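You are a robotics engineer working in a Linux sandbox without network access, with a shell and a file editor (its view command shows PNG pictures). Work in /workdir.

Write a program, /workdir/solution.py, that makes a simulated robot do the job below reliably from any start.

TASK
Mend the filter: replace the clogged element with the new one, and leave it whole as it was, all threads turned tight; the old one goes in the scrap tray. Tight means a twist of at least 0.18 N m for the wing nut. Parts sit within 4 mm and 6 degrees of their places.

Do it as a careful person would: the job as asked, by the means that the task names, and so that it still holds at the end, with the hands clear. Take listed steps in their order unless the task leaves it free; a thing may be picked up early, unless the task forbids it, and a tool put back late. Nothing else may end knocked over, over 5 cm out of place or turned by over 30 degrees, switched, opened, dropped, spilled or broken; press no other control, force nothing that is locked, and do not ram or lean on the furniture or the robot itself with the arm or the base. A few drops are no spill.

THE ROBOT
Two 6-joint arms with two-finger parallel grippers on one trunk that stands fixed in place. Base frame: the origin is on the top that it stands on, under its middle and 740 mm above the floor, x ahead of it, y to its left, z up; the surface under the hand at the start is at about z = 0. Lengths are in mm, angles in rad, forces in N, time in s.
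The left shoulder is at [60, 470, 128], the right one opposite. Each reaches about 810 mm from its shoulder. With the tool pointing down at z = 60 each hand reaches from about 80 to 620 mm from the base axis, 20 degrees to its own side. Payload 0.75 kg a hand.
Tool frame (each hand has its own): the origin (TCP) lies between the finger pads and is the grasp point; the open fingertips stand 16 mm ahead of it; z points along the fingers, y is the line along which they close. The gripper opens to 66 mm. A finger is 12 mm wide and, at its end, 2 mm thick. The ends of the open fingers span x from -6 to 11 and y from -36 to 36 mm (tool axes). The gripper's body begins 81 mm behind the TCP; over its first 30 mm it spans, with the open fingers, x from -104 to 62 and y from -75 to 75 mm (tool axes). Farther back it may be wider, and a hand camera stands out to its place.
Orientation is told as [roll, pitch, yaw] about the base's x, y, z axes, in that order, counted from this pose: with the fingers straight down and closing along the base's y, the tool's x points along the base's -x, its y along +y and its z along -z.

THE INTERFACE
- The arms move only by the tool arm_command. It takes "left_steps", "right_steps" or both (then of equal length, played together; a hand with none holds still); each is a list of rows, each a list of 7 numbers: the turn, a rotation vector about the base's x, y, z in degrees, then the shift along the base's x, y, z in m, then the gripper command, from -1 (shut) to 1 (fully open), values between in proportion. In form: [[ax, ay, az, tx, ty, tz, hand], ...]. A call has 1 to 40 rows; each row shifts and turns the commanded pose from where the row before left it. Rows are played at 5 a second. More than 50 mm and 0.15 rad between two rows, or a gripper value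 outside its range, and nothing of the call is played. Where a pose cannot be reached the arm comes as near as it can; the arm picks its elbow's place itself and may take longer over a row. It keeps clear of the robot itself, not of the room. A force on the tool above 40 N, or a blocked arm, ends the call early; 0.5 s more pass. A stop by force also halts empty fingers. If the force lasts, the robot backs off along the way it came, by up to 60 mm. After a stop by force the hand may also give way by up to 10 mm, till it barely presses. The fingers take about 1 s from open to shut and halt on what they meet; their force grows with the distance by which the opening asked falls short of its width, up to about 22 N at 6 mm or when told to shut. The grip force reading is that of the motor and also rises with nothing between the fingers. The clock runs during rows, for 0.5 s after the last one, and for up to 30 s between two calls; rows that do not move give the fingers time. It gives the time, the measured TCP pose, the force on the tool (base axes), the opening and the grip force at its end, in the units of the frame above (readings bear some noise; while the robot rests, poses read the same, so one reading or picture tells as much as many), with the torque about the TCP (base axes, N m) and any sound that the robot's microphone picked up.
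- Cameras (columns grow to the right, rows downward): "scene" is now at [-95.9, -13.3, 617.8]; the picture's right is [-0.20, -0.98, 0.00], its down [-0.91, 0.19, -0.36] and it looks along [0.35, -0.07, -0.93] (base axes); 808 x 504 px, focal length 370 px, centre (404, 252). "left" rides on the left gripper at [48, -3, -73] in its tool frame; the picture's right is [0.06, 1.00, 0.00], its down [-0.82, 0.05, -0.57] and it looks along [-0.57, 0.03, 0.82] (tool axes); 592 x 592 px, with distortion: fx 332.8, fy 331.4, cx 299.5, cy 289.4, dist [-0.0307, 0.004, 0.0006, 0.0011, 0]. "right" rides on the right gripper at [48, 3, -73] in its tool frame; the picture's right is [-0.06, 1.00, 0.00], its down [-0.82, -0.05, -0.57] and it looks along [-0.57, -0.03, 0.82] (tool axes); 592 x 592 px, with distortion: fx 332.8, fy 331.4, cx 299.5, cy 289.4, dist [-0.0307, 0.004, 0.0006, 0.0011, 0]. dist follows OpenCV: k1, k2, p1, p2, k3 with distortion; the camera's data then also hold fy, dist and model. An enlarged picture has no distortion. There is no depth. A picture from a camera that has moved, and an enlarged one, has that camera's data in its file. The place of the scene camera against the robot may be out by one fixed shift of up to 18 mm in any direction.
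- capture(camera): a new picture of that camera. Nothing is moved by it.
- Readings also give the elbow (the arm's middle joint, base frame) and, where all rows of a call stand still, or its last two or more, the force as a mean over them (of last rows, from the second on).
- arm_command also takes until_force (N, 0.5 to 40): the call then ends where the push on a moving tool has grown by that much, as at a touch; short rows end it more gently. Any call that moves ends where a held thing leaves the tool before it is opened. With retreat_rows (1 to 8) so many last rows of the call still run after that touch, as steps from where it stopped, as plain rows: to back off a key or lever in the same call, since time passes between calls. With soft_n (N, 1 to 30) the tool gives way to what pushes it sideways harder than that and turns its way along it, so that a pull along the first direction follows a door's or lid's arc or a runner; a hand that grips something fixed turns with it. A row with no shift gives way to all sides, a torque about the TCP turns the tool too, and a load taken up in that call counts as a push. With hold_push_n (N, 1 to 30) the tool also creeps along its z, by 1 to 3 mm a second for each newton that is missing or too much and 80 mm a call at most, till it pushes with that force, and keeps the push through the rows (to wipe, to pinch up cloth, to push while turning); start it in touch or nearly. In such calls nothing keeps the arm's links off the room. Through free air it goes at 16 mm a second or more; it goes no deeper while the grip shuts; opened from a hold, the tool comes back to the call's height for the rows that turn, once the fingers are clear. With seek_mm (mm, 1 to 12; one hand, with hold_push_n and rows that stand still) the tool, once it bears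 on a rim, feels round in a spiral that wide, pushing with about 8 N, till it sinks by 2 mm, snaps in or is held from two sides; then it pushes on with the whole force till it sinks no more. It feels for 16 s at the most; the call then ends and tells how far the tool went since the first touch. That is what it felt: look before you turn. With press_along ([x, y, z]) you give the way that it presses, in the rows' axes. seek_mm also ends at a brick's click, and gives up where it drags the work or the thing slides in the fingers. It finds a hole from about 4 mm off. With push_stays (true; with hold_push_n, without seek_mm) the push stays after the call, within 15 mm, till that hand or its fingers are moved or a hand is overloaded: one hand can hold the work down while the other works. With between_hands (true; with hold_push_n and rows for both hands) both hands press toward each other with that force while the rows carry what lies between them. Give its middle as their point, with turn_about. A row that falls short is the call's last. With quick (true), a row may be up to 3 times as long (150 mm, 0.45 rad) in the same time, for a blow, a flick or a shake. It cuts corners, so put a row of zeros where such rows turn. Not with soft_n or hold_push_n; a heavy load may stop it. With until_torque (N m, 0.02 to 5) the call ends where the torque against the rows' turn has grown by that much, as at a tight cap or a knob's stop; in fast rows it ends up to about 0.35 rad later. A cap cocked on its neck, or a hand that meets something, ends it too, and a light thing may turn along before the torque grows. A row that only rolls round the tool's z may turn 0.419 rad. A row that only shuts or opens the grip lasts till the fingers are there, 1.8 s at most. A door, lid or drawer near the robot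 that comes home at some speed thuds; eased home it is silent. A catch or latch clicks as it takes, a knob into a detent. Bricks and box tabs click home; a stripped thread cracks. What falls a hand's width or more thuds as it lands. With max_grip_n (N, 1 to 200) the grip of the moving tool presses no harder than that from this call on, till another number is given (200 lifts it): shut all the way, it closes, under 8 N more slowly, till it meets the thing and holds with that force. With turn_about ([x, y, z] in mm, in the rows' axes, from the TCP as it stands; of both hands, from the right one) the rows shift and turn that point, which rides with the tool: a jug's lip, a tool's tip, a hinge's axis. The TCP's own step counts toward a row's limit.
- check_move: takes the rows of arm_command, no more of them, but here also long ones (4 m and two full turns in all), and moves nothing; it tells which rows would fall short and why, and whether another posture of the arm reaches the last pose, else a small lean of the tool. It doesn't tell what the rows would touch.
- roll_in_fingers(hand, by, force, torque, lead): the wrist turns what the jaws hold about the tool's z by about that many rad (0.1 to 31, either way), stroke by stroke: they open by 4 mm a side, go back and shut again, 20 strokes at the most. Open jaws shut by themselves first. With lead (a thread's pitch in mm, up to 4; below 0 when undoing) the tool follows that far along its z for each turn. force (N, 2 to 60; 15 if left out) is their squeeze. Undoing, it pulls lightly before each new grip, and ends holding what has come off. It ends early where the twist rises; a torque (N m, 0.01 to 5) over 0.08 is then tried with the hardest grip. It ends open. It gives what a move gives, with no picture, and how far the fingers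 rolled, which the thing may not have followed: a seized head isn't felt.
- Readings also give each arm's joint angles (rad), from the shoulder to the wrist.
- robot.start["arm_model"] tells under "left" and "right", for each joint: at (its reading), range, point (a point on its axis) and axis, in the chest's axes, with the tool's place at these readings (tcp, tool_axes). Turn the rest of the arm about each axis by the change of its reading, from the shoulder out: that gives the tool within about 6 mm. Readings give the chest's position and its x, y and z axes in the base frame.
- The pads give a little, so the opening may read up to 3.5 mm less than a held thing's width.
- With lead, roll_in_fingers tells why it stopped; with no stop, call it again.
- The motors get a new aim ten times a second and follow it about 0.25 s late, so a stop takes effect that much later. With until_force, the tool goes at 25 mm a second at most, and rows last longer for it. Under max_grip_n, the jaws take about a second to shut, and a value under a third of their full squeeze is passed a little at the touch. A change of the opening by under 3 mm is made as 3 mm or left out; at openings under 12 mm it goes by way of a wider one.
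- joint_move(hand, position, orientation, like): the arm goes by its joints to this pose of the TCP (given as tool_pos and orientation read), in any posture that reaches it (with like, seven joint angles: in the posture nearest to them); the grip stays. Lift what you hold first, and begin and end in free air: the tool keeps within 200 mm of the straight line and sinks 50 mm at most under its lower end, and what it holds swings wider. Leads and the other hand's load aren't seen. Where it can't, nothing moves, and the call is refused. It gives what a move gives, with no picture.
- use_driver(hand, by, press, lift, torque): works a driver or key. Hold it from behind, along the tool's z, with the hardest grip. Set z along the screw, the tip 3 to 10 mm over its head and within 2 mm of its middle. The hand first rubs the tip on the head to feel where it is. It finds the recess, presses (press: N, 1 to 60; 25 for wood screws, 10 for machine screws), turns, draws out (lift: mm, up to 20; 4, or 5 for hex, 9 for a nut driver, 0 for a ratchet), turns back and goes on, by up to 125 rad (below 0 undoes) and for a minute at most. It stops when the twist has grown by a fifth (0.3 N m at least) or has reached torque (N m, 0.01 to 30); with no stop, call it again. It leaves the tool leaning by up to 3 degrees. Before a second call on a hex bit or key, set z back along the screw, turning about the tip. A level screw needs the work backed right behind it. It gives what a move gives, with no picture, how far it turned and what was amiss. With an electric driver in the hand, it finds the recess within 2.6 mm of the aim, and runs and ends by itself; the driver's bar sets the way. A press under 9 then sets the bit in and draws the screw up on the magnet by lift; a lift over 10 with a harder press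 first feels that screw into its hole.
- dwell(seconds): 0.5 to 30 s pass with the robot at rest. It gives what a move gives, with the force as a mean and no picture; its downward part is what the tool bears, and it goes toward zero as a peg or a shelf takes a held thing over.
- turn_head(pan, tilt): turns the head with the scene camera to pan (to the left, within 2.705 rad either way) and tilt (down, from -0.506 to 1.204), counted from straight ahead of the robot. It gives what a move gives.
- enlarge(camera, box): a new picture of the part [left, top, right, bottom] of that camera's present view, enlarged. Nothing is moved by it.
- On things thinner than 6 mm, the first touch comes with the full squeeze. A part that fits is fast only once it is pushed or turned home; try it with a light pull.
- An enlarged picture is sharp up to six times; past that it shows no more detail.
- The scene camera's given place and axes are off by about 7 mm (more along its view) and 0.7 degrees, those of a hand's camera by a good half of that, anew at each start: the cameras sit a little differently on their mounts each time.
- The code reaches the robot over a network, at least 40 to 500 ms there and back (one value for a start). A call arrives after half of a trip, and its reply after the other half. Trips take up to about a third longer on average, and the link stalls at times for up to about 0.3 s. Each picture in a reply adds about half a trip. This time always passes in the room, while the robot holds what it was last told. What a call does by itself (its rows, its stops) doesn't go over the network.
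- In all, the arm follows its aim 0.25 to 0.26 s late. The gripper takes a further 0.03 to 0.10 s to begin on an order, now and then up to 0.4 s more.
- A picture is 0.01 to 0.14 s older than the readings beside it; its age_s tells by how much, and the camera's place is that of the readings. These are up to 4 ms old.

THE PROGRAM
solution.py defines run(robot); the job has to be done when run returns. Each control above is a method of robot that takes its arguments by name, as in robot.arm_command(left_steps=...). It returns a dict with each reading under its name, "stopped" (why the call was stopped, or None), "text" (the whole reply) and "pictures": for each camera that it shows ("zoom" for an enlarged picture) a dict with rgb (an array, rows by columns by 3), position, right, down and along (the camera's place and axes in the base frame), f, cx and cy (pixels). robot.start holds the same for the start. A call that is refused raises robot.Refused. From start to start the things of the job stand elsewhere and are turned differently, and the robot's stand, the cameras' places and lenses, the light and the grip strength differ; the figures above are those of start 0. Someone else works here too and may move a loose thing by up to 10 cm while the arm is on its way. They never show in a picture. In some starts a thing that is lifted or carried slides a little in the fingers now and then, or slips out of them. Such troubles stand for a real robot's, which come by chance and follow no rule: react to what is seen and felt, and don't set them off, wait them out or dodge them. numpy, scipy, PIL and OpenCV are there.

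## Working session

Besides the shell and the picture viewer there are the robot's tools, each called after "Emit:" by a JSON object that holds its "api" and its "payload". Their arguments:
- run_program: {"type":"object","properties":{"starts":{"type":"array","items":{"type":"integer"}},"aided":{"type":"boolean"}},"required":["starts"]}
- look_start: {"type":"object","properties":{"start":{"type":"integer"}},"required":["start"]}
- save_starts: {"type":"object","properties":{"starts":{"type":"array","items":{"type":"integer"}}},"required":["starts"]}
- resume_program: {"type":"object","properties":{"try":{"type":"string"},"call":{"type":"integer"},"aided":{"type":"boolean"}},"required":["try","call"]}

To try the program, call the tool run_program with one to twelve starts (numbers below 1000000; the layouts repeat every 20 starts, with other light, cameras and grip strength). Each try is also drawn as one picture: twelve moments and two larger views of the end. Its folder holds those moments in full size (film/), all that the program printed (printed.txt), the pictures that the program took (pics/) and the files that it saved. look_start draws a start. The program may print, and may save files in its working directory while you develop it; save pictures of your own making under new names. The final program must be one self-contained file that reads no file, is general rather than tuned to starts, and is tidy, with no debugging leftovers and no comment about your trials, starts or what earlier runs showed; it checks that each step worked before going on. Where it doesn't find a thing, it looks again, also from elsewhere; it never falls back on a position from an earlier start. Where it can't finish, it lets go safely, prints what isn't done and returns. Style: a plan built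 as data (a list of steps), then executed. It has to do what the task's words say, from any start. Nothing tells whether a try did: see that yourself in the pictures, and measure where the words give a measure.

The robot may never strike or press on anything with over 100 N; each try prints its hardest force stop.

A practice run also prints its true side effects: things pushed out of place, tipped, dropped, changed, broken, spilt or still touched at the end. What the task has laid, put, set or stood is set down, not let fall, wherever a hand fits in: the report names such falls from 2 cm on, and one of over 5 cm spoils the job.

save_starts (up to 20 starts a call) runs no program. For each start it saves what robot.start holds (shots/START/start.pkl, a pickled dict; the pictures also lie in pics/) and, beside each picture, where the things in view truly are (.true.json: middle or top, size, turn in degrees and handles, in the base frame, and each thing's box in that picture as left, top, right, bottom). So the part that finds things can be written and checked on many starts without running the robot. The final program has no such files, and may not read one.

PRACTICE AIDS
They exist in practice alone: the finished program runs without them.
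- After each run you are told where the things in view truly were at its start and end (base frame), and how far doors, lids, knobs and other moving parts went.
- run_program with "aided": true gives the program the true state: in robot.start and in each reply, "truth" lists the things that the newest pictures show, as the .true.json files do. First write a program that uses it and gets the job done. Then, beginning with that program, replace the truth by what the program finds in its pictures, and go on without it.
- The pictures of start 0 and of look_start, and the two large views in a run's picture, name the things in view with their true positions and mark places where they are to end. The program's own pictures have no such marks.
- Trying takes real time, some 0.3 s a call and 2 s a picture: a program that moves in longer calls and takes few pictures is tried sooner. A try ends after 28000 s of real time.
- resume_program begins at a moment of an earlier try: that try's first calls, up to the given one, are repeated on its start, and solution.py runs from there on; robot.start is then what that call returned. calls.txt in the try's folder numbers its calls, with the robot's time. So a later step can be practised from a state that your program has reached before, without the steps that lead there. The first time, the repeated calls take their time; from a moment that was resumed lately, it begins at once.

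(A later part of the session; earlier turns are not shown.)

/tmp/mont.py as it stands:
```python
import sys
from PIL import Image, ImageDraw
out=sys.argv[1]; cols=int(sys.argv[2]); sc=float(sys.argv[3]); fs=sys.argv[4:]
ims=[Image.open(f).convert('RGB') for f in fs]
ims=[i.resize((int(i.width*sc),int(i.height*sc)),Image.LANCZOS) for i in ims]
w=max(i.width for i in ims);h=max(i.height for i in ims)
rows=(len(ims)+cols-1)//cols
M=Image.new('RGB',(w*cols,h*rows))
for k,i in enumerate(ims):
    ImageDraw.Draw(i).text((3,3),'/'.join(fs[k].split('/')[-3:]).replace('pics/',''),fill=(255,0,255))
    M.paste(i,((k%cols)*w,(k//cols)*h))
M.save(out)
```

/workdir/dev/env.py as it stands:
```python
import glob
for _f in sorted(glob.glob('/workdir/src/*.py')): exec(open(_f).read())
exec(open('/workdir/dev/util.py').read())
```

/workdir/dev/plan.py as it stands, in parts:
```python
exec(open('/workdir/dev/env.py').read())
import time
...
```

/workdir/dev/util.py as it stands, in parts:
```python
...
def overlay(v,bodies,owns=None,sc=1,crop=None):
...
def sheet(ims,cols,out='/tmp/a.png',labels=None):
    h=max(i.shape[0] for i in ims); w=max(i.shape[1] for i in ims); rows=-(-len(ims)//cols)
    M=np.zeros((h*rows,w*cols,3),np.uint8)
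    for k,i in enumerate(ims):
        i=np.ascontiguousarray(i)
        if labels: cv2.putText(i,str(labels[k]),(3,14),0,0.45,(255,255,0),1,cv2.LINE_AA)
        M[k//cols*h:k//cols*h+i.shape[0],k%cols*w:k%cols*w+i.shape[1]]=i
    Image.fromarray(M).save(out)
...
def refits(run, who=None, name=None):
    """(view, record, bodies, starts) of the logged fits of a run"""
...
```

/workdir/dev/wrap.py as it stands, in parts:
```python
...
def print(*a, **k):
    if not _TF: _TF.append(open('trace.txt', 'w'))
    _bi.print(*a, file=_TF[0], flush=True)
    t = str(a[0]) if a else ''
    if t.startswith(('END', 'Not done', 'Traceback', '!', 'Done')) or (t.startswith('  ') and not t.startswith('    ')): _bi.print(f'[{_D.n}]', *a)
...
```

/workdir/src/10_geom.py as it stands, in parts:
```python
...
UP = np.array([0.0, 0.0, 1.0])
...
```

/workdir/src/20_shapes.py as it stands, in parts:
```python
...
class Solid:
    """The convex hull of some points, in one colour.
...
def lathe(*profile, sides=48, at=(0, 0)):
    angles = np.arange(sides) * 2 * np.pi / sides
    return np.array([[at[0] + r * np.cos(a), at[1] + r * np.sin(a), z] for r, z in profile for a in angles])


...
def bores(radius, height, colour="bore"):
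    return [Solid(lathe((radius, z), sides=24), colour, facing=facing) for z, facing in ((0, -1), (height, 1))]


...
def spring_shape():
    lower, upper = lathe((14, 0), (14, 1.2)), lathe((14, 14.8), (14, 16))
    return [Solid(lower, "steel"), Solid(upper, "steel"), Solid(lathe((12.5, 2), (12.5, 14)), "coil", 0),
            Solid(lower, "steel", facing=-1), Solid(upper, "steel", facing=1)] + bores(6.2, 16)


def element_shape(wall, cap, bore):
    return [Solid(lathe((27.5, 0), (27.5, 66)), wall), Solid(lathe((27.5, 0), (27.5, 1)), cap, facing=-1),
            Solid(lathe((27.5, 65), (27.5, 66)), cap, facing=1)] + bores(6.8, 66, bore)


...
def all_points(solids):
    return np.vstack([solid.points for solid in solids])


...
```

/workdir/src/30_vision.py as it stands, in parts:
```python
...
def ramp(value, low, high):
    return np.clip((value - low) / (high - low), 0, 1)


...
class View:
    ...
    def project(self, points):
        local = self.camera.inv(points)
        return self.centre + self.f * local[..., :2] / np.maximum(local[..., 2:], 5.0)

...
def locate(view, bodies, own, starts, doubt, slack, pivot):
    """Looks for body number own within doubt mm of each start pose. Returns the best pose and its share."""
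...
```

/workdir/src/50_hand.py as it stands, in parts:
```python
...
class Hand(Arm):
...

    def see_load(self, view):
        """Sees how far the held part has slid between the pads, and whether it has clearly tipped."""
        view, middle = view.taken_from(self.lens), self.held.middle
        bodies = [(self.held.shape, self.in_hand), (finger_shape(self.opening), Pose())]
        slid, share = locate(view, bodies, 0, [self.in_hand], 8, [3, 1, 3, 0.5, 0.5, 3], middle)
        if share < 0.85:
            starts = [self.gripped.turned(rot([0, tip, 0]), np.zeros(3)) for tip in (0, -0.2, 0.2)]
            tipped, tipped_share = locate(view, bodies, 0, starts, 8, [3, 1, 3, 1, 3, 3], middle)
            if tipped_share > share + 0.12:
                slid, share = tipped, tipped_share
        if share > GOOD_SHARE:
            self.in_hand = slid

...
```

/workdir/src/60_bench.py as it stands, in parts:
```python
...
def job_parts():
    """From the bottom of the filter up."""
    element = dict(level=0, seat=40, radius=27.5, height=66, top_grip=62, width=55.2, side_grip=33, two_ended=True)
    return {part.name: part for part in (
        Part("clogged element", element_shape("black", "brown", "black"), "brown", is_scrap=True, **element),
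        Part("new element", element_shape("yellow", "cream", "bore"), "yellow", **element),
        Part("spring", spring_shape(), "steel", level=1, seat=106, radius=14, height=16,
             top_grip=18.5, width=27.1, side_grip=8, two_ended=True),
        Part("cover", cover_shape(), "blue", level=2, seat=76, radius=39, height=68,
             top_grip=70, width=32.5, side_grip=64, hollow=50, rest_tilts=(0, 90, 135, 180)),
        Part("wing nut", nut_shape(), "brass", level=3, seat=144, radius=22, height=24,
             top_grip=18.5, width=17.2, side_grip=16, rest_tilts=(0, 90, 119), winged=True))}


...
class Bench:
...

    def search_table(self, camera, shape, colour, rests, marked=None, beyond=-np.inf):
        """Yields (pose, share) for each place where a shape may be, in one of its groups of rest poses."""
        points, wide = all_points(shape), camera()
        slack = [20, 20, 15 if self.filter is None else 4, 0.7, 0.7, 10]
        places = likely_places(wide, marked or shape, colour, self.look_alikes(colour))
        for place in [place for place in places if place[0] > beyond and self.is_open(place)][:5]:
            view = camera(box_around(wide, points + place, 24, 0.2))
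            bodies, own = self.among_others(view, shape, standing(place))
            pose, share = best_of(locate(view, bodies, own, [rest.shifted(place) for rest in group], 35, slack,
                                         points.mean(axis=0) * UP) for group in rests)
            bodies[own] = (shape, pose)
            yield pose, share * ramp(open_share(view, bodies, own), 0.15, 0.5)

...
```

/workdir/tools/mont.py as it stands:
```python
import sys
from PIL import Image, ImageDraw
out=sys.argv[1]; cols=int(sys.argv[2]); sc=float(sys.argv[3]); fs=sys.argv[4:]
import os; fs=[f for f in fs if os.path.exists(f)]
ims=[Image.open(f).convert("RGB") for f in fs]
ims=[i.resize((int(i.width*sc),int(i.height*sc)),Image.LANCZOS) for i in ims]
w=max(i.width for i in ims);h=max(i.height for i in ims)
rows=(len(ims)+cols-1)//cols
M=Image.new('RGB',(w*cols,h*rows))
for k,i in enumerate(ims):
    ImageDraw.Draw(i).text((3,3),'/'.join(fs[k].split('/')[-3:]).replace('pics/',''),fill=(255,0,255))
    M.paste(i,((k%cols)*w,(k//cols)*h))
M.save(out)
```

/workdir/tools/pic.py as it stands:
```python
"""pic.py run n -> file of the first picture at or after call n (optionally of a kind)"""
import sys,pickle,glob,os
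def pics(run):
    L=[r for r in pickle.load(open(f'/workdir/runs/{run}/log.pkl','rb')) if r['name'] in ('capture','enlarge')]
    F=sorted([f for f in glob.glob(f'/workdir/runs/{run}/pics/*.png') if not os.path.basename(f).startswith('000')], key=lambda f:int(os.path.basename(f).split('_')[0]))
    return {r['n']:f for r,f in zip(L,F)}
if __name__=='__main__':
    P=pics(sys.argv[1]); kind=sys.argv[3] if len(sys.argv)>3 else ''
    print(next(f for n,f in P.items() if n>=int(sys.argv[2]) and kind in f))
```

```bash
cd /workdir && cat > /tmp/f1.py <<'E'
import sys; sys.path.insert(0,'tools')
exec(open('dev/env.py').read())
_shade=shade
def shade(rgb, colour):
    r, g, b = np.moveaxis(rgb + 5.0, -1, 0)
    top = np.maximum(np.maximum(r, g), b)
    if colour=='brown' and NEW:
        return ramp(r/g,1.0,1.12)*ramp(r/g,2.7,2.2)*ramp(g/b,3.0,2.3)*ramp(top,160,120)
    return _shade(rgb,colour)
def el(wall,cap,bore,rw):
    return [Solid(lathe((27.5, 0), (27.5, 3.5)), cap), Solid(lathe((rw, 3.5), (rw, 62.5)), wall),Solid(lathe((27.5, 62.5), (27.5, 66)), cap)] + bores(6.8, 66, bore)
def variant(B,own,k):
    S,P=B[own]; B=list(B)
    if k==0: return B
    low=all_points(S)[:,2].min()
    S={1:element_shape('brown','brown','black'),2:el('brown','brown','black',26),3:element_shape('black','brown','black')}[k]
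    S=[replace(s,points=np.maximum(s.points,[-np.inf,-np.inf,low])) for s in S]
    B[own]=(S,P); return B
cases={'021_start19':(218,223,230,239,244,270,275),'021_start10':(224,230,236,254,296),'021_start6':(217,222,229,239,249,254)}
for run,ns in cases.items():
    for v,r,B,starts in refits(run,('search_table',),'clogged element'):
        if r['n'] in ns and len(starts)>1:
            out=[]
            for k,NEW in ((0,0),(1,1),(2,1)):
                p,s=locate(v,variant(B,r['own'],k),r['own'],starts,r['doubt'],r['slack'],r['pivot'])
                out.append(f'{s:.2f} {p(UP*33).round()} {np.degrees(p.yaw):4.0f}')
            print(run,r['n'],' | '.join(out))
for run in ('021_start19','021_start10','021_start6','019_start0','019_start3','019_start13'):
    last=None
    for v,r,B,starts in refits(run,('sight','see_load'),'clogged element'):
        if r['n']==last: continue
        last=r['n']
        out=[]
        for k,NEW in ((0,0),(1,1),(2,1),(3,1)):
            p,s=locate(v,variant(B,r['own'],k),r['own'],starts,r['doubt'],r['slack'],r['pivot'])
            out.append(f'{s:.2f} {p(UP*33).round(1)}')
        print(run,r['n'],r['who'],' | '.join(out))
E
python3 /tmp/f1.py
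```

```text
021_start19 218 0.39 [372. 129.  28.]  -87 | 0.58 [387. 129.  15.]  -85 | 0.63 [376. 124.  30.]   93
021_start19 223 0.28 [369. 114.  25.]  -87 | 0.58 [380. 122.  17.]   93 | 0.58 [373. 118.  28.]  -87
021_start19 230 0.36 [371. 134.  25.]  -88 | 0.78 [386. 134.  15.]   94 | 0.69 [376. 131.  29.]  -87
021_start19 239 0.35 [364. 134.  26.]  -88 | 0.78 [380. 141.  14.]  -87 | 0.61 [360. 137.  38.]  -87
021_start19 244 0.24 [378. 125.  21.]   94 | 0.51 [379. 130.  21.]  -86 | 0.41 [378. 129.  22.]   94
021_start19 270 0.35 [391. 137.  35.]  -86 | 0.59 [382. 133.  24.]  -86 | 0.65 [381. 132.  28.]   94
021_start19 275 0.34 [376. 137.  24.]  -87 | 0.68 [381. 137.  17.]   95 | 0.48 [369. 131.  35.]   93
021_start10 224 0.15 [290. 180.  35.]   95 | 0.70 [291. 192.  17.]    8 | 0.43 [285. 190.  24.] -172
021_start10 230 0.19 [285. 195.  26.] -175 | 0.53 [290. 200.  26.]    7 | 0.46 [283. 182.  44.]    7
021_start10 236 0.27 [291. 154.  37.]  178 | 0.32 [289. 156.  38.]  179 | 0.36 [289. 154.  39.]  179
021_start10 254 0.34 [276. 199.  33.] -171 | 0.49 [284. 201.  27.]    9 | 0.43 [284. 200.  25.] -171
021_start10 296 0.15 [289. 179.  36.]  -89 | 0.70 [292. 192.  15.] -172 | 0.40 [284. 190.  25.] -172
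021_start6 217 0.29 [226. 272.  24.]    9 | 0.64 [233. 274.  21.] -171 | 0.58 [231. 273.  24.]    9
021_start6 222 0.27 [227. 268.  26.]    0 | 0.67 [236. 275.  20.]    9 | 0.56 [235. 274.  21.] -171
021_start6 229 0.34 [226. 271.  25.]    9 | 0.68 [232. 273.  23.]    9 | 0.59 [231. 272.  25.] -171
021_start6 239 0.20 [297. 283.  18.] -168 | 0.21 [263. 299.   0.]  -83 | 0.21 [260. 297.   4.]  101
021_start6 249 0.25 [227. 273.  15.]    1 | 0.60 [229. 275.  22.]    9 | 0.57 [226. 270.  32.] -171
021_start6 254 0.31 [230. 272.  28.]   10 | 0.65 [228. 275.  24.]    9 | 0.70 [227. 274.  27.]   10
021_start19 199 sight 0.67 [215.1  -5.7  75.3] | 0.53 [215.9  -7.   74.3] | 0.55 [216.2  -7.2  73.8] | 0.67 [215.2  -5.7  75.5]
021_start19 201 sight 0.69 [215.3  -6.2  74.2] | 0.54 [215.3  -6.2  74.2] | 0.57 [215.3  -6.3  74. ] | 0.64 [215.3  -6.1  74.4]
021_start19 203 sight 0.57 [214.9  -5.7  74.5] | 0.40 [215.7  -6.1  74.2] | 0.45 [215.6  -6.3  74. ] | 0.44 [215.4  -5.8  74.5]
021_start19 206 see_load 0.63 [-1.2 -0.1 30. ] | 0.72 [-0.5 -0.3 29.5] | 0.78 [-0.5 -0.2 29.5] | 0.61 [-1.2 -0.1 30. ]
021_start10 188 sight 0.64 [250.4 -48.9  75. ] | 0.55 [250.9 -50.5  73.3] | 0.53 [251.  -50.7  73. ] | 0.71 [250.1 -48.2  75.7]
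021_start10 190 sight 0.61 [250.7 -50.2  73.5] | 0.54 [250.2 -50.1  73.9] | 0.53 [250.3 -50.1  73.9] | 0.66 [250.4 -49.3  74. ]
021_start10 192 sight 0.51 [250.3 -48.8  74.6] | 0.45 [250.5 -50.   73.7] | 0.43 [250.5 -50.   73.8] | 0.52 [250.6 -49.5  73.9]
021_start10 195 see_load 0.71 [ 5.4 -0.3 30.2] | 0.70 [ 4.8 -0.3 30.9] | 0.67 [ 5.3 -0.4 30.3] | 0.71 [ 5.4 -0.3 30.2]
021_start6 196 sight 0.68 [243.8  44.   75.6] | 0.56 [244.8  41.3  72.5] | 0.58 [244.9  41.1  72.2] | 0.67 [243.9  44.1  75.8]
021_start6 199 sight 0.66 [244.3  43.5  74.3] | 0.55 [244.6  43.4  74.4] | 0.54 [244.6  43.2  74. ] | 0.67 [244.5  43.7  74.4]
021_start6 202 sight 0.56 [243.7  44.2  74.8] | 0.47 [244.   43.2  74.1] | 0.44 [244.3  42.7  73.6] | 0.43 [244.1  43.9  74.8]
021_start6 205 see_load 0.61 [-1.5  0.3 31.5] | 0.64 [-1.5  0.3 31.4] | 0.70 [-1.5  0.3 31.4] | 0.63 [-1.5  0.3 31.5]
019_start0 187 sight 0.53 [ 129.7 -100.2   74.2] | 0.55 [ 130.1 -100.4   73.5] | 0.58 [ 129.9 -100.8   73.1] | 0.61 [ 129.7 -100.2   74.2]
019_start0 189 sight 0.45 [129.6 -99.2  74. ] | 0.36 [129.6 -99.2  74.1] | 0.36 [129.4 -99.4  74. ] | 0.52 [129.7 -97.6  75. ]
019_start0 191 sight 0.49 [130.1 -97.1  75. ] | 0.36 [130.3 -98.5  73.9] | 0.33 [130.5 -98.9  73.7] | 0.41 [130.4 -99.3  73.4]
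019_start0 195 see_load 0.56 [ 9.5 -0.2 31.5] | 0.80 [ 8.4  0.  32.7] | 0.63 [ 9.5 -0.2 31.4] | 0.72 [ 9.5 -0.2 31.5]
019_start0 197 see_load 0.70 [ 8.4  0.2 32.9] | 0.79 [ 9.2 -0.3 31.9] | 0.77 [ 9.5 -0.2 31.5] | 0.81 [ 8.4  0.1 32.8]
019_start0 205 sight 0.62 [131.1 162.2  38.8] | 0.69 [130.8 162.1  39.1] | 0.72 [130.6 162.3  39.4] | 0.74 [131.1 162.3  39.1]
019_start13 184 sight 0.63 [320.9 -95.5  75.6] | 0.54 [322.9 -94.1  73.1] | 0.55 [323.1 -93.9  72.8] | 0.69 [320.8 -95.5  76.1]
019_start13 186 sight 0.61 [321.3 -95.   74. ] | 0.54 [321.8 -94.8  73.7] | 0.56 [321.9 -94.6  73.6] | 0.72 [321.3 -95.   74.3]
019_start13 188 sight 0.56 [321.2 -95.5  74.2] | 0.48 [322.8 -94.1  72.8] | 0.50 [322.7 -94.2  72.9] | 0.50 [321.5 -95.2  74.3]
019_start13 191 see_load 0.50 [-0.3  0.2 31.3] | 0.73 [ 0.3  0.3 30.7] | 0.77 [ 0.3  0.3 30.7] | 0.62 [-0.   0.2 31. ]
019_start13 193 see_load 0.51 [ 0.3  0.1 30.8] | 0.78 [ 0.3  0.2 30.7] | 0.86 [ 0.4  0.2 30.7] | 0.67 [ 0.4  0.2 30.7]
019_start13 200 sight 0.65 [141.6  61.4  32.4] | 0.91 [141.4  61.3  32.5] | 0.94 [141.4  61.3  32.5] | 0.82 [141.6  61.4  32.4]
019_start13 203 sight 0.74 [136.   68.   35.1] | 0.77 [135.9  68.   35.2] | 0.76 [135.9  68.   35.2] | 0.74 [136.   68.   35.2]
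019_start13 205 sight 0.68 [136.4  67.6  31.9] | 0.79 [136.2  67.6  32.1] | 0.83 [136.2  67.6  32.1] | 0.72 [136.4  67.6  31.9]
019_start13 207 sight 0.63 [136.7  67.4  32.4] | 0.77 [136.4  67.5  32.6] | 0.79 [136.4  67.4  32.6] | 0.74 [136.6  67.4  32.5]
019_start13 210 see_load 0.55 [-1.1 -0.2 29. ] | 0.67 [-1.1 -0.4 28.9] | 0.74 [-1.1 -0.4 28.9] | 0.68 [-1.  -0.2 28.9]
019_start13 212 see_load 0.65 [-1.  -0.2 28.9] | 0.68 [-1.  -0.3 28.9] | 0.71 [-0.9 -0.3 28.9] | 0.71 [-0.8 -0.2 28.7]
019_start13 220 sight 0.68 [320.7 178.4  37.3] | 0.91 [320.5 178.4  37.5] | 0.93 [320.5 178.4  37.5] | 0.77 [320.7 178.5  37.4]
```

```bash
cd /workdir && for s in 2 14 19 3 8 6 4 0; do echo "== $s"; grep -n "DROP spring" -A400 runs/021_start$s/trace.txt | grep "search_table spring\|sight spring" | awk '{for(i=1;i<=NF;i++) if($i=="share") s=$(i+1); if (s>0.33) print}' | cut -c1-190 | head -14; done
```

```text
== 2
318-    [271] 370s search_table spring share 0.39 moved [27.9 11.9 25.7] at [375.2 -60.5  39.8] tilt 90 yaw 96 TRUE[271] [312.0, 238.0] z[-4.0, 33.0] yaw-20.0 tilt90 (0.8s)
330-    [280] 374s search_table spring share 0.39 moved [  1.6 -11.9   2.3] at [ 71.  -48.   16.3] tilt 90 yaw 164 TRUE[280] [312.0, 238.0] z[-4.0, 33.0] yaw-20.0 tilt90 (0.7s)
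338-    [287] 380s search_table spring share 0.41 moved [-2.6  1.3 -4.5] at [ 495.7 -494.6    9.5] tilt 90 yaw 61 TRUE[287] [312.0, 238.0] z[-4.0, 33.0] yaw-20.0 tilt90 (0.6s)
344-    [293] 385s search_table spring share 0.47 moved [-4.9 -3.3 -4.3] at [303.4 123.7   9.8] tilt 90 yaw 89 TRUE[293] [312.0, 238.0] z[-4.0, 33.0] yaw-20.0 tilt90 (0.3s)
355-    [301] 390s search_table spring share 0.40 moved [  8.4 -23.   11.5] at [209.2  59.4  25.4] tilt 89 yaw -180 TRUE[301] [312.0, 238.0] z[-4.0, 33.0] yaw-20.0 tilt90 (0.3s)
372-    [317] 412s search_table spring share 0.38 moved [ -2.4 -40.    9.2] at [205.4  61.4  23.3] tilt 90 yaw 162 TRUE[317] [312.0, 238.0] z[-4.0, 33.0] yaw-20.0 tilt90 (0.5s)
378-    [320] 412s search_table spring share 0.69 moved [46.5  2.7 -2.7] at [252.2 -13.4  11.3] tilt 90 yaw 85 TRUE[320] [312.0, 238.0] z[-4.0, 33.0] yaw-20.0 tilt90 (0.3s)
388-    [331] 433s search_table spring share 0.35 moved [-16.2  -6.5 -10.1] at [295.4  76.5 -10.1] tilt [-0.2  0.1] yaw -0 TRUE[331] [312.0, 238.0] z[-4.0, 33.0] yaw-20.0 tilt90 (0.1s)
396-    [337] 439s search_table spring share 0.88 moved [ -6.4 -19.1 -17.5] at [301.5  99.9  -3.5] tilt 90 yaw 165 TRUE[337] [312.0, 238.0] z[-4.0, 33.0] yaw-20.0 tilt90 (0.3s)
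400-    [339] 439s search_table spring share 0.50 moved [-4.7 -9.9 -8.8] at [265.1 188.    5.2] tilt 90 yaw -177 TRUE[339] [312.0, 238.0] z[-4.0, 33.0] yaw-20.0 tilt90 (0.3s)
420-    [354] 456s search_table spring share 0.86 moved [-10.5  -1.8  -4.4] at [292.3  64.9   9.6] tilt 90 yaw -47 TRUE[354] [312.0, 238.0] z[-4.0, 33.0] yaw-20.0 tilt90 (0.5s)
455-    [380] 476s search_table spring share 0.34 moved [ 3.7  5.  -0.4] at [ 509.2 -501.5   13.6] tilt 90 yaw 14 TRUE[380] [312.0, 238.0] z[-4.0, 33.0] yaw-20.0 tilt90 (0.2s)
471-    [394] 486s search_table spring share 0.41 moved [-3.7  1.6 -3.4] at [ 494.6 -493.9   10.5] tilt 90 yaw 61 TRUE[394] [312.0, 238.0] z[-4.0, 33.0] yaw-20.0 tilt90 (0.2s)
477-    [400] 491s search_table spring share 0.41 moved [-6.2 -2.  -4.4] at [303.6 139.8   9.7] tilt 90 yaw -91 TRUE[400] [312.0, 238.0] z[-4.0, 33.0] yaw-20.0 tilt90 (0.2s)
== 14
304-    [282] 386s search_table spring share 0.41 moved [-1.3  1.6 -4.4] at [ 649.7 -534.7    9.5] tilt 90 yaw -132 TRUE[264] [390.0, -78.0] z[3.0, 38.0] yaw63.0 tilt90 (0.6s)
322-    [299] 400s search_table spring share 0.54 moved [-6.  -4.2 -1.5] at [396.4 -91.7  12.5] tilt 90 yaw 153 TRUE[299] [390.0, -78.0] z[3.0, 38.0] yaw63.0 tilt90 (0.3s)
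351-    [324] 432s search_table spring share 0.36 moved [-17.8   3.5  -4.7] at [ 320.1 -152.1    9.3] tilt 90 yaw -158 TRUE[324] [390.0, -78.0] z[3.0, 38.0] yaw63.0 tilt90 (0.3s)
357-    [327] 432s search_table spring share 0.39 moved [ 8.  17.2  3.6] at [287.1 207.5  17.1] tilt 86 yaw -3 TRUE[327] [390.0, -78.0] z[3.0, 38.0] yaw63.0 tilt90 (0.5s)
368-    [335] 438s search_table spring share 0.36 moved [ 7.7 19.   4.7] at [487.6 114.5  18.7] tilt 90 yaw -84 TRUE[335] [390.0, -78.0] z[3.0, 38.0] yaw63.0 tilt90 (0.4s)
370-    [336] 438s search_table spring share 0.35 moved [  6.8 -19.5  -5.2] at [281.3 172.5   8.5] tilt 88 yaw -4 TRUE[336] [390.0, -78.0] z[3.0, 38.0] yaw63.0 tilt90 (0.3s)
372-    [337] 438s search_table spring share 0.36 moved [-11.8   2.5  -5.6] at [ 320.8 -142.2    8.4] tilt 90 yaw -151 TRUE[337] [390.0, -78.0] z[3.0, 38.0] yaw63.0 tilt90 (0.3s)
380-    [346] 453s search_table spring share 0.34 moved [ 29.   -2.3 -11.8] at [-16.5 -95.5   2.2] tilt 90 yaw 116 TRUE[346] [390.0, -78.0] z[3.0, 38.0] yaw63.0 tilt90 (0.3s)
405-    [373] 478s search_table spring share 0.44 moved [ 0.4  1.  -5.3] at [ 651.1 -535.4    8.7] tilt 90 yaw -132 TRUE[373] [390.0, -78.0] z[3.0, 38.0] yaw63.0 tilt90 (0.3s)
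423-    [390] 493s search_table spring share 0.58 moved [-6.  -4.2 -5.7] at [396.3 -92.8   8.4] tilt 91 yaw 153 TRUE[390] [390.0, -78.0] z[3.0, 38.0] yaw63.0 tilt90 (0.3s)
456-    [417] 524s search_table spring share 0.43 moved [ -5.1  10.9 -11.4] at [ 332.  -143.9    2.6] tilt 90 yaw -159 TRUE[417] [390.0, -78.0] z[3.0, 38.0] yaw63.0 tilt90 (0.4s)
462-    [420] 524s search_table spring share 0.40 moved [ 8.  17.   3.9] at [302.8 207.1  18.4] tilt 93 yaw 177 TRUE[420] [390.0, -78.0] z[3.0, 38.0] yaw63.0 tilt90 (0.3s)
471-    [427] 530s search_table spring share 0.41 moved [-24.6  16.5 -18.3] at [ 319.  -137.4   -4.3] tilt 90 yaw -153 TRUE[427] [390.0, -78.0] z[3.0, 38.0] yaw63.0 tilt90 (0.3s)
473-    [428] 530s search_table spring share 0.55 moved [-4.8 -5.4  3.1] at [ 334.6 -134.7   17. ] tilt 90 yaw -154 TRUE[428] [390.0, -78.0] z[3.0, 38.0] yaw63.0 tilt90 (0.3s)
== 19
205-    [175] 258s search_table spring share 0.36 moved [-7.9 -2.2 -2.4] at [114.8   2.   11.6] tilt 90 yaw -62 TRUE[175] [105.0, 6.0] z[-5.0, 34.0] yaw-148.0 tilt90 (0.5s)
211-    [181] 261s search_table spring share 0.38 moved [-46.8 -17.5 -14.8] at [ 69.3 -23.4  -0.7] tilt 90 yaw -8 TRUE[181] [105.0, 6.0] z[-5.0, 34.0] yaw-148.0 tilt90 (0.4s)
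223-    [193] 268s search_table spring share 0.35 moved [-10.   -4.7  -4.4] at [100.7  -7.3   9.6] tilt 90 yaw -61 TRUE[193] [105.0, 6.0] z[-5.0, 34.0] yaw-148.0 tilt90 (0.5s)
225-    [194] 268s search_table spring share 0.83 moved [-3.1  4.2 -3. ] at [205.8 -56.5  11.1] tilt 90 yaw -88 TRUE[194] [105.0, 6.0] z[-5.0, 34.0] yaw-148.0 tilt90 (0.8s)
== 3
222-    [200] 311s search_table spring share 0.92 moved [ 0.8  0.2 -3.1] at [125.3  99.9  -3.1] tilt [0.1 0.3] yaw -1 TRUE[192] [118.0, 94.0] z[0.0, 16.0] yaw-1.0 tilt180 (0.1s)
== 8
262-    [249] 346s search_table spring share 0.80 moved [-0.5 -0.6 -0.5] at [358.3 222.2  -0.5] tilt [0.1 0.1] yaw -0 TRUE[249] [354.0, 217.0] z[0.0, 16.0] yaw-65.0 tilt180 (0.0s)
263-    [249] 346s search_table spring share 0.45 moved [-4.4 -2.6 -1.4] at [347.4 216.6  12.7] tilt 90 yaw 27 TRUE[249] [354.0, 217.0] z[0.0, 16.0] yaw-65.0 tilt180 (0.3s)
362-    [380] 506s sight spring share 0.89 moved [ 0.4  0.9 -0.2] at [358.6 223.1  -0.2] tilt [ 1.2 -0.3] yaw -3 TRUE[380] [354.0, 217.0] z[0.0, 16.0] yaw-65.0 tilt180 (0.1s)
364-    [382] 508s sight spring share 0.89 moved [ 1.   0.4 -0.6] at [359.9 223.5  -0.6] tilt [ 1.  -0.2] yaw -3 TRUE[382] [354.0, 217.0] z[0.0, 16.0] yaw-65.0 tilt180 (0.0s)
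366-    [384] 509s sight spring share 0.80 moved [ 0.9  0.6 -0.6] at [361.  224.1  -0.6] tilt [ 1.2 -0.4] yaw -2 TRUE[384] [354.0, 217.0] z[0.0, 16.0] yaw-65.0 tilt180 (0.1s)
386-    [411] 543s sight spring share 0.91 moved [ 1.  -0.2 -0. ] at [304.7 106.1 106. ] tilt [ 0.1 -0.2] yaw 0 TRUE[411] [301.0, 100.0] z[106.0, 122.0] yaw177.0 tilt180 (0.0s)
== 6
210-    [192] 273s search_table spring share 0.77 moved [-0.8 -1.3  0.2] at [224.  363.3   0.2] tilt [ 0. -0.] yaw 0 TRUE[192] [225.0, 373.0] z[4.0, 20.0] yaw17.0 tilt0 (0.1s)
211-    [192] 273s search_table spring share 0.34 moved [2.4 2.2 5. ] at [232.5 372.9  19. ] tilt 90 yaw -131 TRUE[192] [225.0, 373.0] z[4.0, 20.0] yaw17.0 tilt0 (0.3s)
== 4
321-    [269] 497s search_table spring share 0.87 moved [ 0.3  0.  -1.6] at [ 191.3 -242.7   -1.6] tilt [ 0.1 -0. ] yaw -3 TRUE[269] [197.0, -239.0] z[0.0, 16.0] yaw92.0 tilt180 (0.1s)
== 0
```

```bash
cd /workdir && python3 tools/mont.py /tmp/a.png 4 0.55 $(ls runs/021_start2/dbg/0320_*search* | tail -1) $(ls runs/021_start2/dbg/0337_*search* | tail -1) $(ls runs/021_start2/dbg/0354_*search* | tail -1) $(ls runs/021_start14/dbg/0299_*search* | tail -1) $(ls runs/021_start14/dbg/0390_*search* | tail -1) $(ls runs/021_start19/dbg/0175_*search* | tail -1) $(ls runs/021_start19/dbg/0193_*search* | tail -1) $(ls runs/021_start19/dbg/0194_*search* | tail -1) $(python3 tools/pic.py 021_start2 262 scene) $(python3 tools/pic.py 021_start2 275 scene) $(python3 tools/pic.py 021_start16 232 scene) $(python3 tools/pic.py 021_start14 428 zoom)
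```

```text
(no output)
```

View /tmp/a.png

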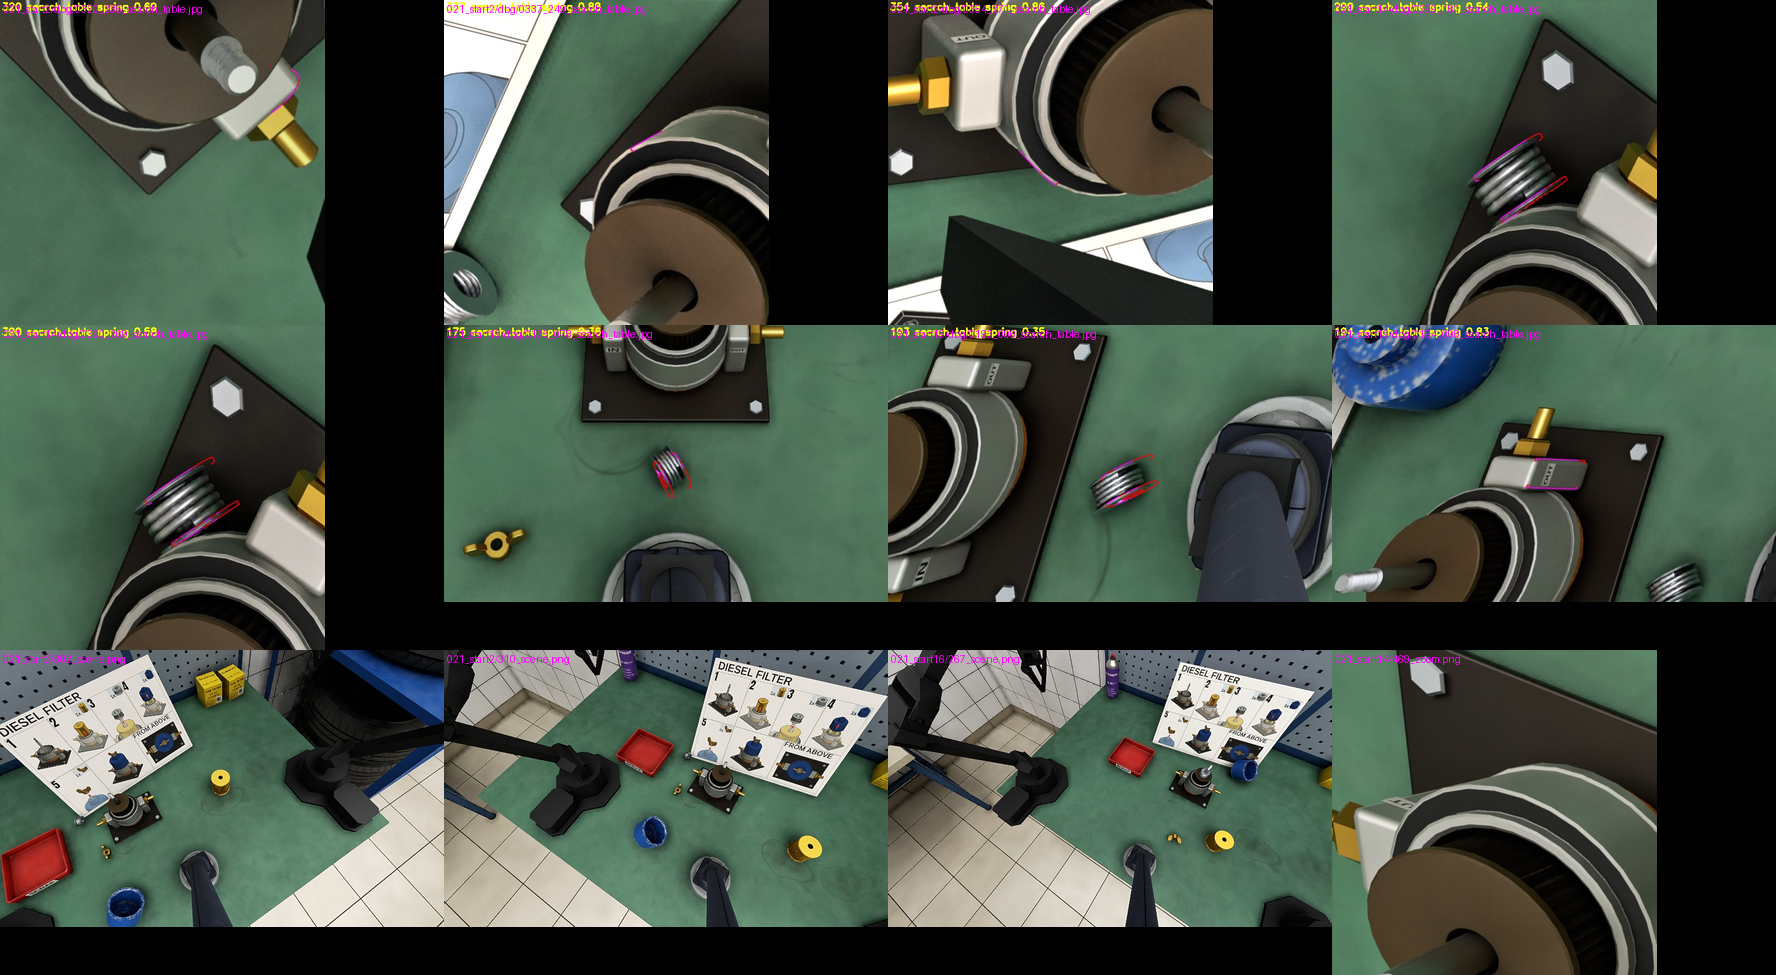

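```bash
cd /workdir && cat > /tmp/f2.py <<'E'
import sys; sys.path.insert(0,'tools')
exec(open('dev/env.py').read())
_shade=shade
def shade(rgb, colour):
    r, g, b = np.moveaxis(rgb + 5.0, -1, 0)
    top = np.maximum(np.maximum(r, g), b)
    if colour=='coil':
        return ramp(np.minimum(np.minimum(r, g), b) / top, 0.72, 0.85)*ramp(top,LO,LO+25)
    return _shade(rgb,colour)
def sp(k):
    lower, upper = lathe((14, 0), (14, 1.2)), lathe((14, 14.8), (14, 16))
    if k==0: return spring_shape()
    if k==1: return [Solid(lower, "steel"), Solid(upper, "steel"), Solid(lathe((11.7, 1.5), (11.7, 14.5)), "coil", 1),
            Solid(lower, "steel", facing=-1), Solid(upper, "steel", facing=1)] + bores(6.2, 16)
    if k==2: return [Solid(lower, "coil",0.3), Solid(upper, "coil",0.3), Solid(lathe((11.7, 1.5), (11.7, 14.5)), "coil", 1),
            Solid(lower, "steel", facing=-1), Solid(upper, "steel", facing=1)] + bores(6.2, 16)
    if k==3: return [Solid(lathe((12.5, 0.5), (12.5, 15.5)), "coil", 1),
            Solid(lower, "steel", facing=-1), Solid(upper, "steel", facing=1)] + bores(6.2, 16)
def variant(B,own,k):
    S,P=B[own]; B=list(B); B[own]=(sp(k),P); return B
cases={'021_start19':(175,193),'021_start14':(299,390),'021_start2':()}
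ims=[]
for run,ns in cases.items():
    for v,r,B,starts in refits(run,('search_table',),'spring'):
        if r['n'] in ns and len(starts)>1:
            out=[]
            for k,LO in ((0,0),(1,0),(2,0),(3,0),(3,30)):
                BB=variant(B,r['own'],k)
                p,s=locate(v,BB,r['own'],starts,r['doubt'],r['slack'],r['pivot'])
                out.append(f'{s:.2f} {p(UP*8).round()} {np.degrees(p.yaw):4.0f}')
                BB[r['own']]=(BB[r['own']][0],p); c=v.project(p(UP*8)); sc=max(1,int(300/(v.f*28/np.linalg.norm(p.p-v.camera.p))/1.6)); h=150/sc
                ims.append(overlay(v,BB,[r['own']],sc,[c[0]-h,c[1]-h,c[0]+h,c[1]+h]))
            print(run,r['n'],' | '.join(out))
sheet(ims,5)
E
python3 /tmp/f2.py
```

```text
021_start19 175 0.36 [119.  -5.  12.]  -62 | 0.29 [125.  -2.  13.]  -61 | 0.25 [126.  -4.  13.]  -69 | 0.35 [123.  -3.  13.]  -63 | 0.36 [123.  -3.  13.]  -62
021_start19 193 0.35 [105. -14.  10.]  -61 | 0.28 [111. -11.  12.]  -60 | 0.31 [111. -11.  12.]  -60 | 0.45 [111. -11.  12.]  -56 | 0.41 [109. -12.  12.]  -58
021_start14 299 0.54 [389. -88.  13.]  153 | 0.46 [392. -83.  11.]  155 | 0.32 [397. -72.  16.]  -23 | 0.33 [393. -81.  15.]  -20 | 0.53 [389. -89.  23.]  154
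021_start14 390 0.58 [389. -89.   8.]  153 | 0.42 [390. -88.  12.]  -27 | 0.34 [395. -75.  16.]  -23 | 0.34 [392. -82.  16.]  159 | 0.33 [392. -82.  16.]  159
```

View /tmp/a.png

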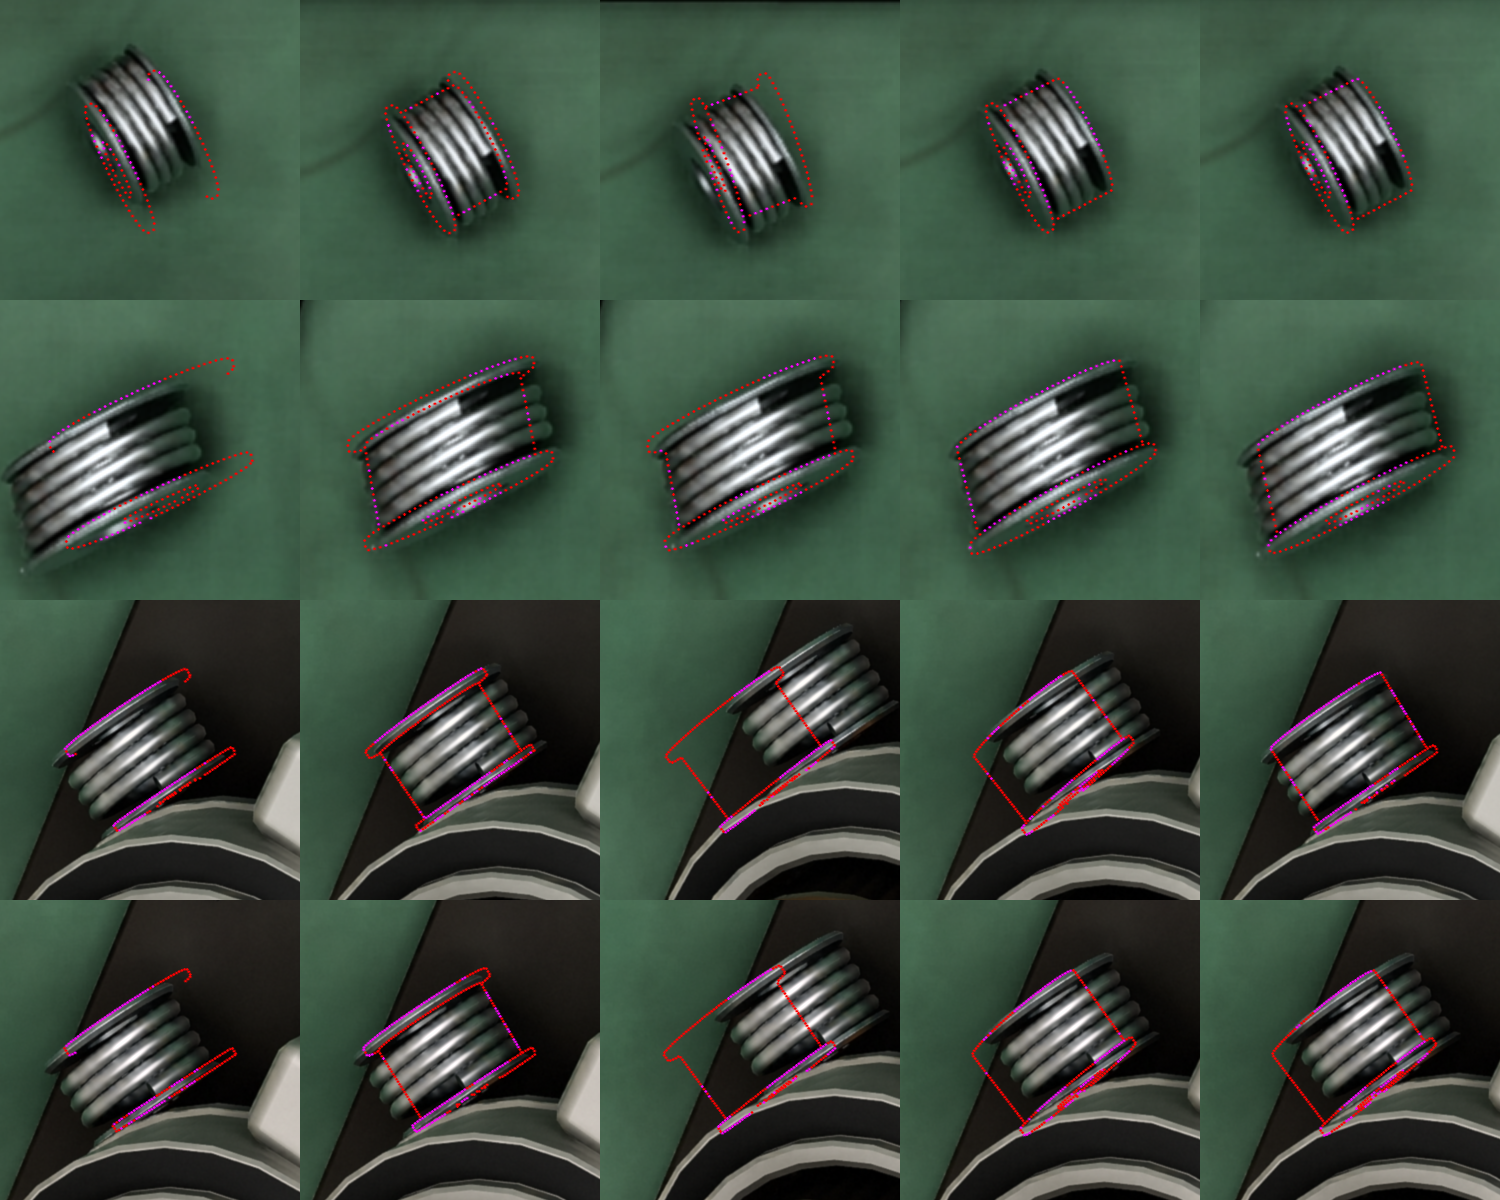

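```bash
cd /workdir && cat /tmp/p1.py; cat dev/plan.py; grep -n "route\|reach" runs/021_start3/trace.txt | tail -8 | cut -c1-200; grep "route" runs/021_start13/trace.txt | tail -3;  grep "route" runs/021_start7/trace.txt | tail -3;  grep "route" runs/021_start2/trace.txt | tail -12; grep "route" runs/021_start14/trace.txt | tail -12
```

```text
import sys; sys.argv.append('x')
exec(open('/workdir/dev/plan.py').read())
rng=np.random.default_rng(0); bad=0; N=0
for k in (0,2,4,6,7,10,13,14):
  for rep in range(12):
    t0=time.time(); job=mock(k); b=job.bench; out=[]
    name=["wing nut","spring","cover","new element","cover","cover"][rep%6]
    for n in {'wing nut':(),'cover':('wing nut',),'spring':('wing nut','cover'),'new element':('wing nut','cover','spring')}[name]:
        p=b.parts[n]; aside(job,p,b.route(p,p.pose,None,ALL_LEANS),[])
    b.note(b.parts['clogged element'],b.goal_of(b.parts['clogged element']))
    if name!='new element': b.note(b.parts['new element'],b.seat_of(b.parts['new element']))
    p=b.parts[name]; p.forget()
    while True:
        a=rng.uniform(0,7); place=b.filter.p+rng.uniform(60,220)*np.array([np.cos(a),np.sin(a),0])
        if min(o.distance(place[None]+UP*10)[0] for o in b.obstacles(job.hands[0],p))>p.radius and apart(place,0)>80: break
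    b.note(p,p.resting(place,rng.uniform(0,7),rng.choice(p.rest_tilts[1:]))); d=f'{name} at {(place-b.filter.p)[:2].round()} {p.place} yaw {np.degrees(p.pose.yaw):.0f} tilt {p.pose.tilt:.0f}'
    ok=pick(job,p,out); bad+=not ok; N+=1
    print(k,d,' '.join(out),f'{time.time()-t0:.1f}s')
print(bad,N)
exec(open('/workdir/dev/env.py').read())
import time
class R:
    Refused=Exception
    def __init__(s,k): s.start=pickle.load(open(f'/workdir/shots/{k}/start.pkl','rb'))
S0=pickle.load(open('/workdir/runs/017_start5/snaps.pkl','rb'))
def mock(k):
    job=Job(R(k)); b=job.bench
    T={}
    for f in glob.glob(f'/workdir/shots/{k}/pics/*.true.json'):
        for t in json.load(open(f))['things']: T[t['name']]=t
    c=T['filter cover']; b.filter=standing(np.r_[c['centre'][:2],0],np.radians(c['yaw']+90))
    t=T.get('scrap tray',{'top':[c['centre'][0],c['centre'][1]+270],'yaw':-90}); b.tray=standing(np.r_[t.get('top',t.get('centre'))[:2],0],np.radians(t['yaw']+90))
    l=T['diesel filter leaflet']; b.leaflet=standing(np.r_[l['centre'][:2],0],np.radians(l['yaw']+90))
    for n in ("clogged element","spring","cover","wing nut"): b.note(b.parts[n],b.seat_of(b.parts[n]))
    b.note(b.parts['new element'],standing(np.r_[T['new element']['centre'][:2],0]))
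    v=View.__new__(View); v.__dict__.update(S0['overview']); v.camera=Pose(*v.camera); v.rgb=np.ones(v.rgb.shape,np.float32)*TABLE_GREEN.astype(np.float32); b.overview=v
    return job
def aside(job,part,grip,out):
    b=job.bench; h=grip.hand
    h.hold(part,grip.pose,grip.last_lean)
    L=b.landing(h,True); tag=''
    if L is None: L=b.landing(h,False); tag='!'
    if L is None: out.append('NOLANDING'); h.held=None; return False
    b.note(part,L[1]@h.in_hand); h.held=None
    out.append(f'{h.side[0]}{grip.last_lean:.0f}c{b.handiest(h,part,[L[1]])[0]:.0f}>{tag}({L[0][0]:.0f},{L[0][1]:.0f})t{part.pose.tilt:.0f}'); return True
def pick(job,part,out):
    b=job.bench
    for _ in range(5):
        g=b.way_on(part,part.pose)
        if g and not part.fallen: out.append(f'{g.hand.side[0]}{g.last_lean}'); return True
        g=g or b.route(part,part.pose,None,ALL_LEANS)
        if not g: out.append('NOGRIP'); return False
        if not aside(job,part,g,out): return False
    out.append('LOOP'); return False
if __name__=='__main__' and len(sys.argv)==1:
  for k in range(20):
    t0=time.time(); job=mock(k); b=job.bench; out=[]
    for n in ('wing nut','cover','spring'):
        p=b.parts[n]; g=b.route(p,p.pose,None,ALL_LEANS); out.append('|'+n[:3]); aside(job,p,g,out)
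    for n in ('clogged element','new element','spring','cover','wing nut'):
        p=b.parts[n]; out.append('|'+n[:3]); pick(job,p,out); b.note(p,b.goal_of(p))
    print(k,b.filter.p[:2],' '.join(out),f'{time.time()-t0:.1f}s')
325:    route spring [125.3 100.    0. ] tilt 0 yaw -1 [155.3   6.8 106. ] ('right', 0, 105)
326:  the arm does not reach so far
327:    route spring [125.3 100.    0. ] tilt 0 yaw -1 [155.3   6.8 106. ] ('right', 0, 105)
328:  the arm does not reach so far
329:    route spring [125.3 100.    0. ] tilt 0 yaw -1 [155.3   6.8 106. ] ('right', 0, 105)
330:  the arm does not reach so far
331:    route spring [125.3 100.    0. ] tilt 0 yaw -1 [155.3   6.8 106. ] ('right', 0, 105)
332:  the arm does not reach so far
    route wing nut [ 403.3 -176.1    0. ] tilt 0 yaw -172 None None
    route wing nut [ 403.3 -176.1    0. ] tilt 0 yaw -172 [322.9 -94.  144. ] None
    route wing nut [ 403.3 -176.1    0. ] tilt 0 yaw -172 None None
    route wing nut [149.   -5.3   9. ] tilt 90 yaw -162 None None
    route wing nut [148.6  -5.    9. ] tilt 90 yaw -161 None None
    route wing nut [148.6  -5.    9. ] tilt 90 yaw -161 None None
    route new element [ 190.8 -209.5    0. ] tilt 0 yaw -0 [244.8  67.7  40. ] None
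    route new element [ 190.8 -209.5    0. ] tilt 0 yaw -0 None ('right', 0, 60)
    route new element [120.4 -20.7   0. ] tilt 0 yaw 15 [244.8  67.7  40. ] ('left', 0, -75)
    route spring [308.4  74.4  14. ] tilt 90 yaw 153 None None
    route spring [308.4  74.4  14. ] tilt 90 yaw 153 None None
    route spring [209.1  57.6  20.6] tilt 90 yaw -179 None None
    route spring [209.1  57.6  20.6] tilt 90 yaw -179 None ('left', 7, 1)
    route spring [193.3  58.2  20.6] tilt 90 yaw 1 None None
    route spring [193.3  58.2  20.6] tilt 90 yaw 1 None ('right', 7, 1)
    route spring [193.3  58.2  20.6] tilt 90 yaw 1 None None
    route spring [193.3  58.2  20.6] tilt 90 yaw 1 None ('left', 7, 1)
    route spring [209.   66.5  20.6] tilt 90 yaw -179 None ('left', -44, -179)
    route spring [ 375.4 -208.6   14. ] tilt 90 yaw 17 None None
    route spring [ 375.4 -208.6   14. ] tilt 90 yaw 17 None ('right', 0, -163)
    route spring [ 375.8 -207.3   14. ] tilt 90 yaw 17 None None
    route spring [ 375.8 -207.3   14. ] tilt 90 yaw 17 None ('right', 0, 17)
    route spring [395.8 -91.6  20.6] tilt 90 yaw 153 None None
    route spring [395.8 -91.6  20.6] tilt 90 yaw 153 None None
    route spring [381.5 -84.6  20.6] tilt 90 yaw -27 None None
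    route spring [381.5 -84.6  20.6] tilt 90 yaw -27 None None
    route spring [ 428.4 -189.9   14. ] tilt 90 yaw -149 None None
    route spring [ 428.4 -189.9   14. ] tilt 90 yaw -149 None ('right', 0, -149)
    route spring [ 374.5 -204.3   14. ] tilt 90 yaw 17 None None
    route spring [ 374.5 -204.3   14. ] tilt 90 yaw 17 None ('right', 0, 107)
```

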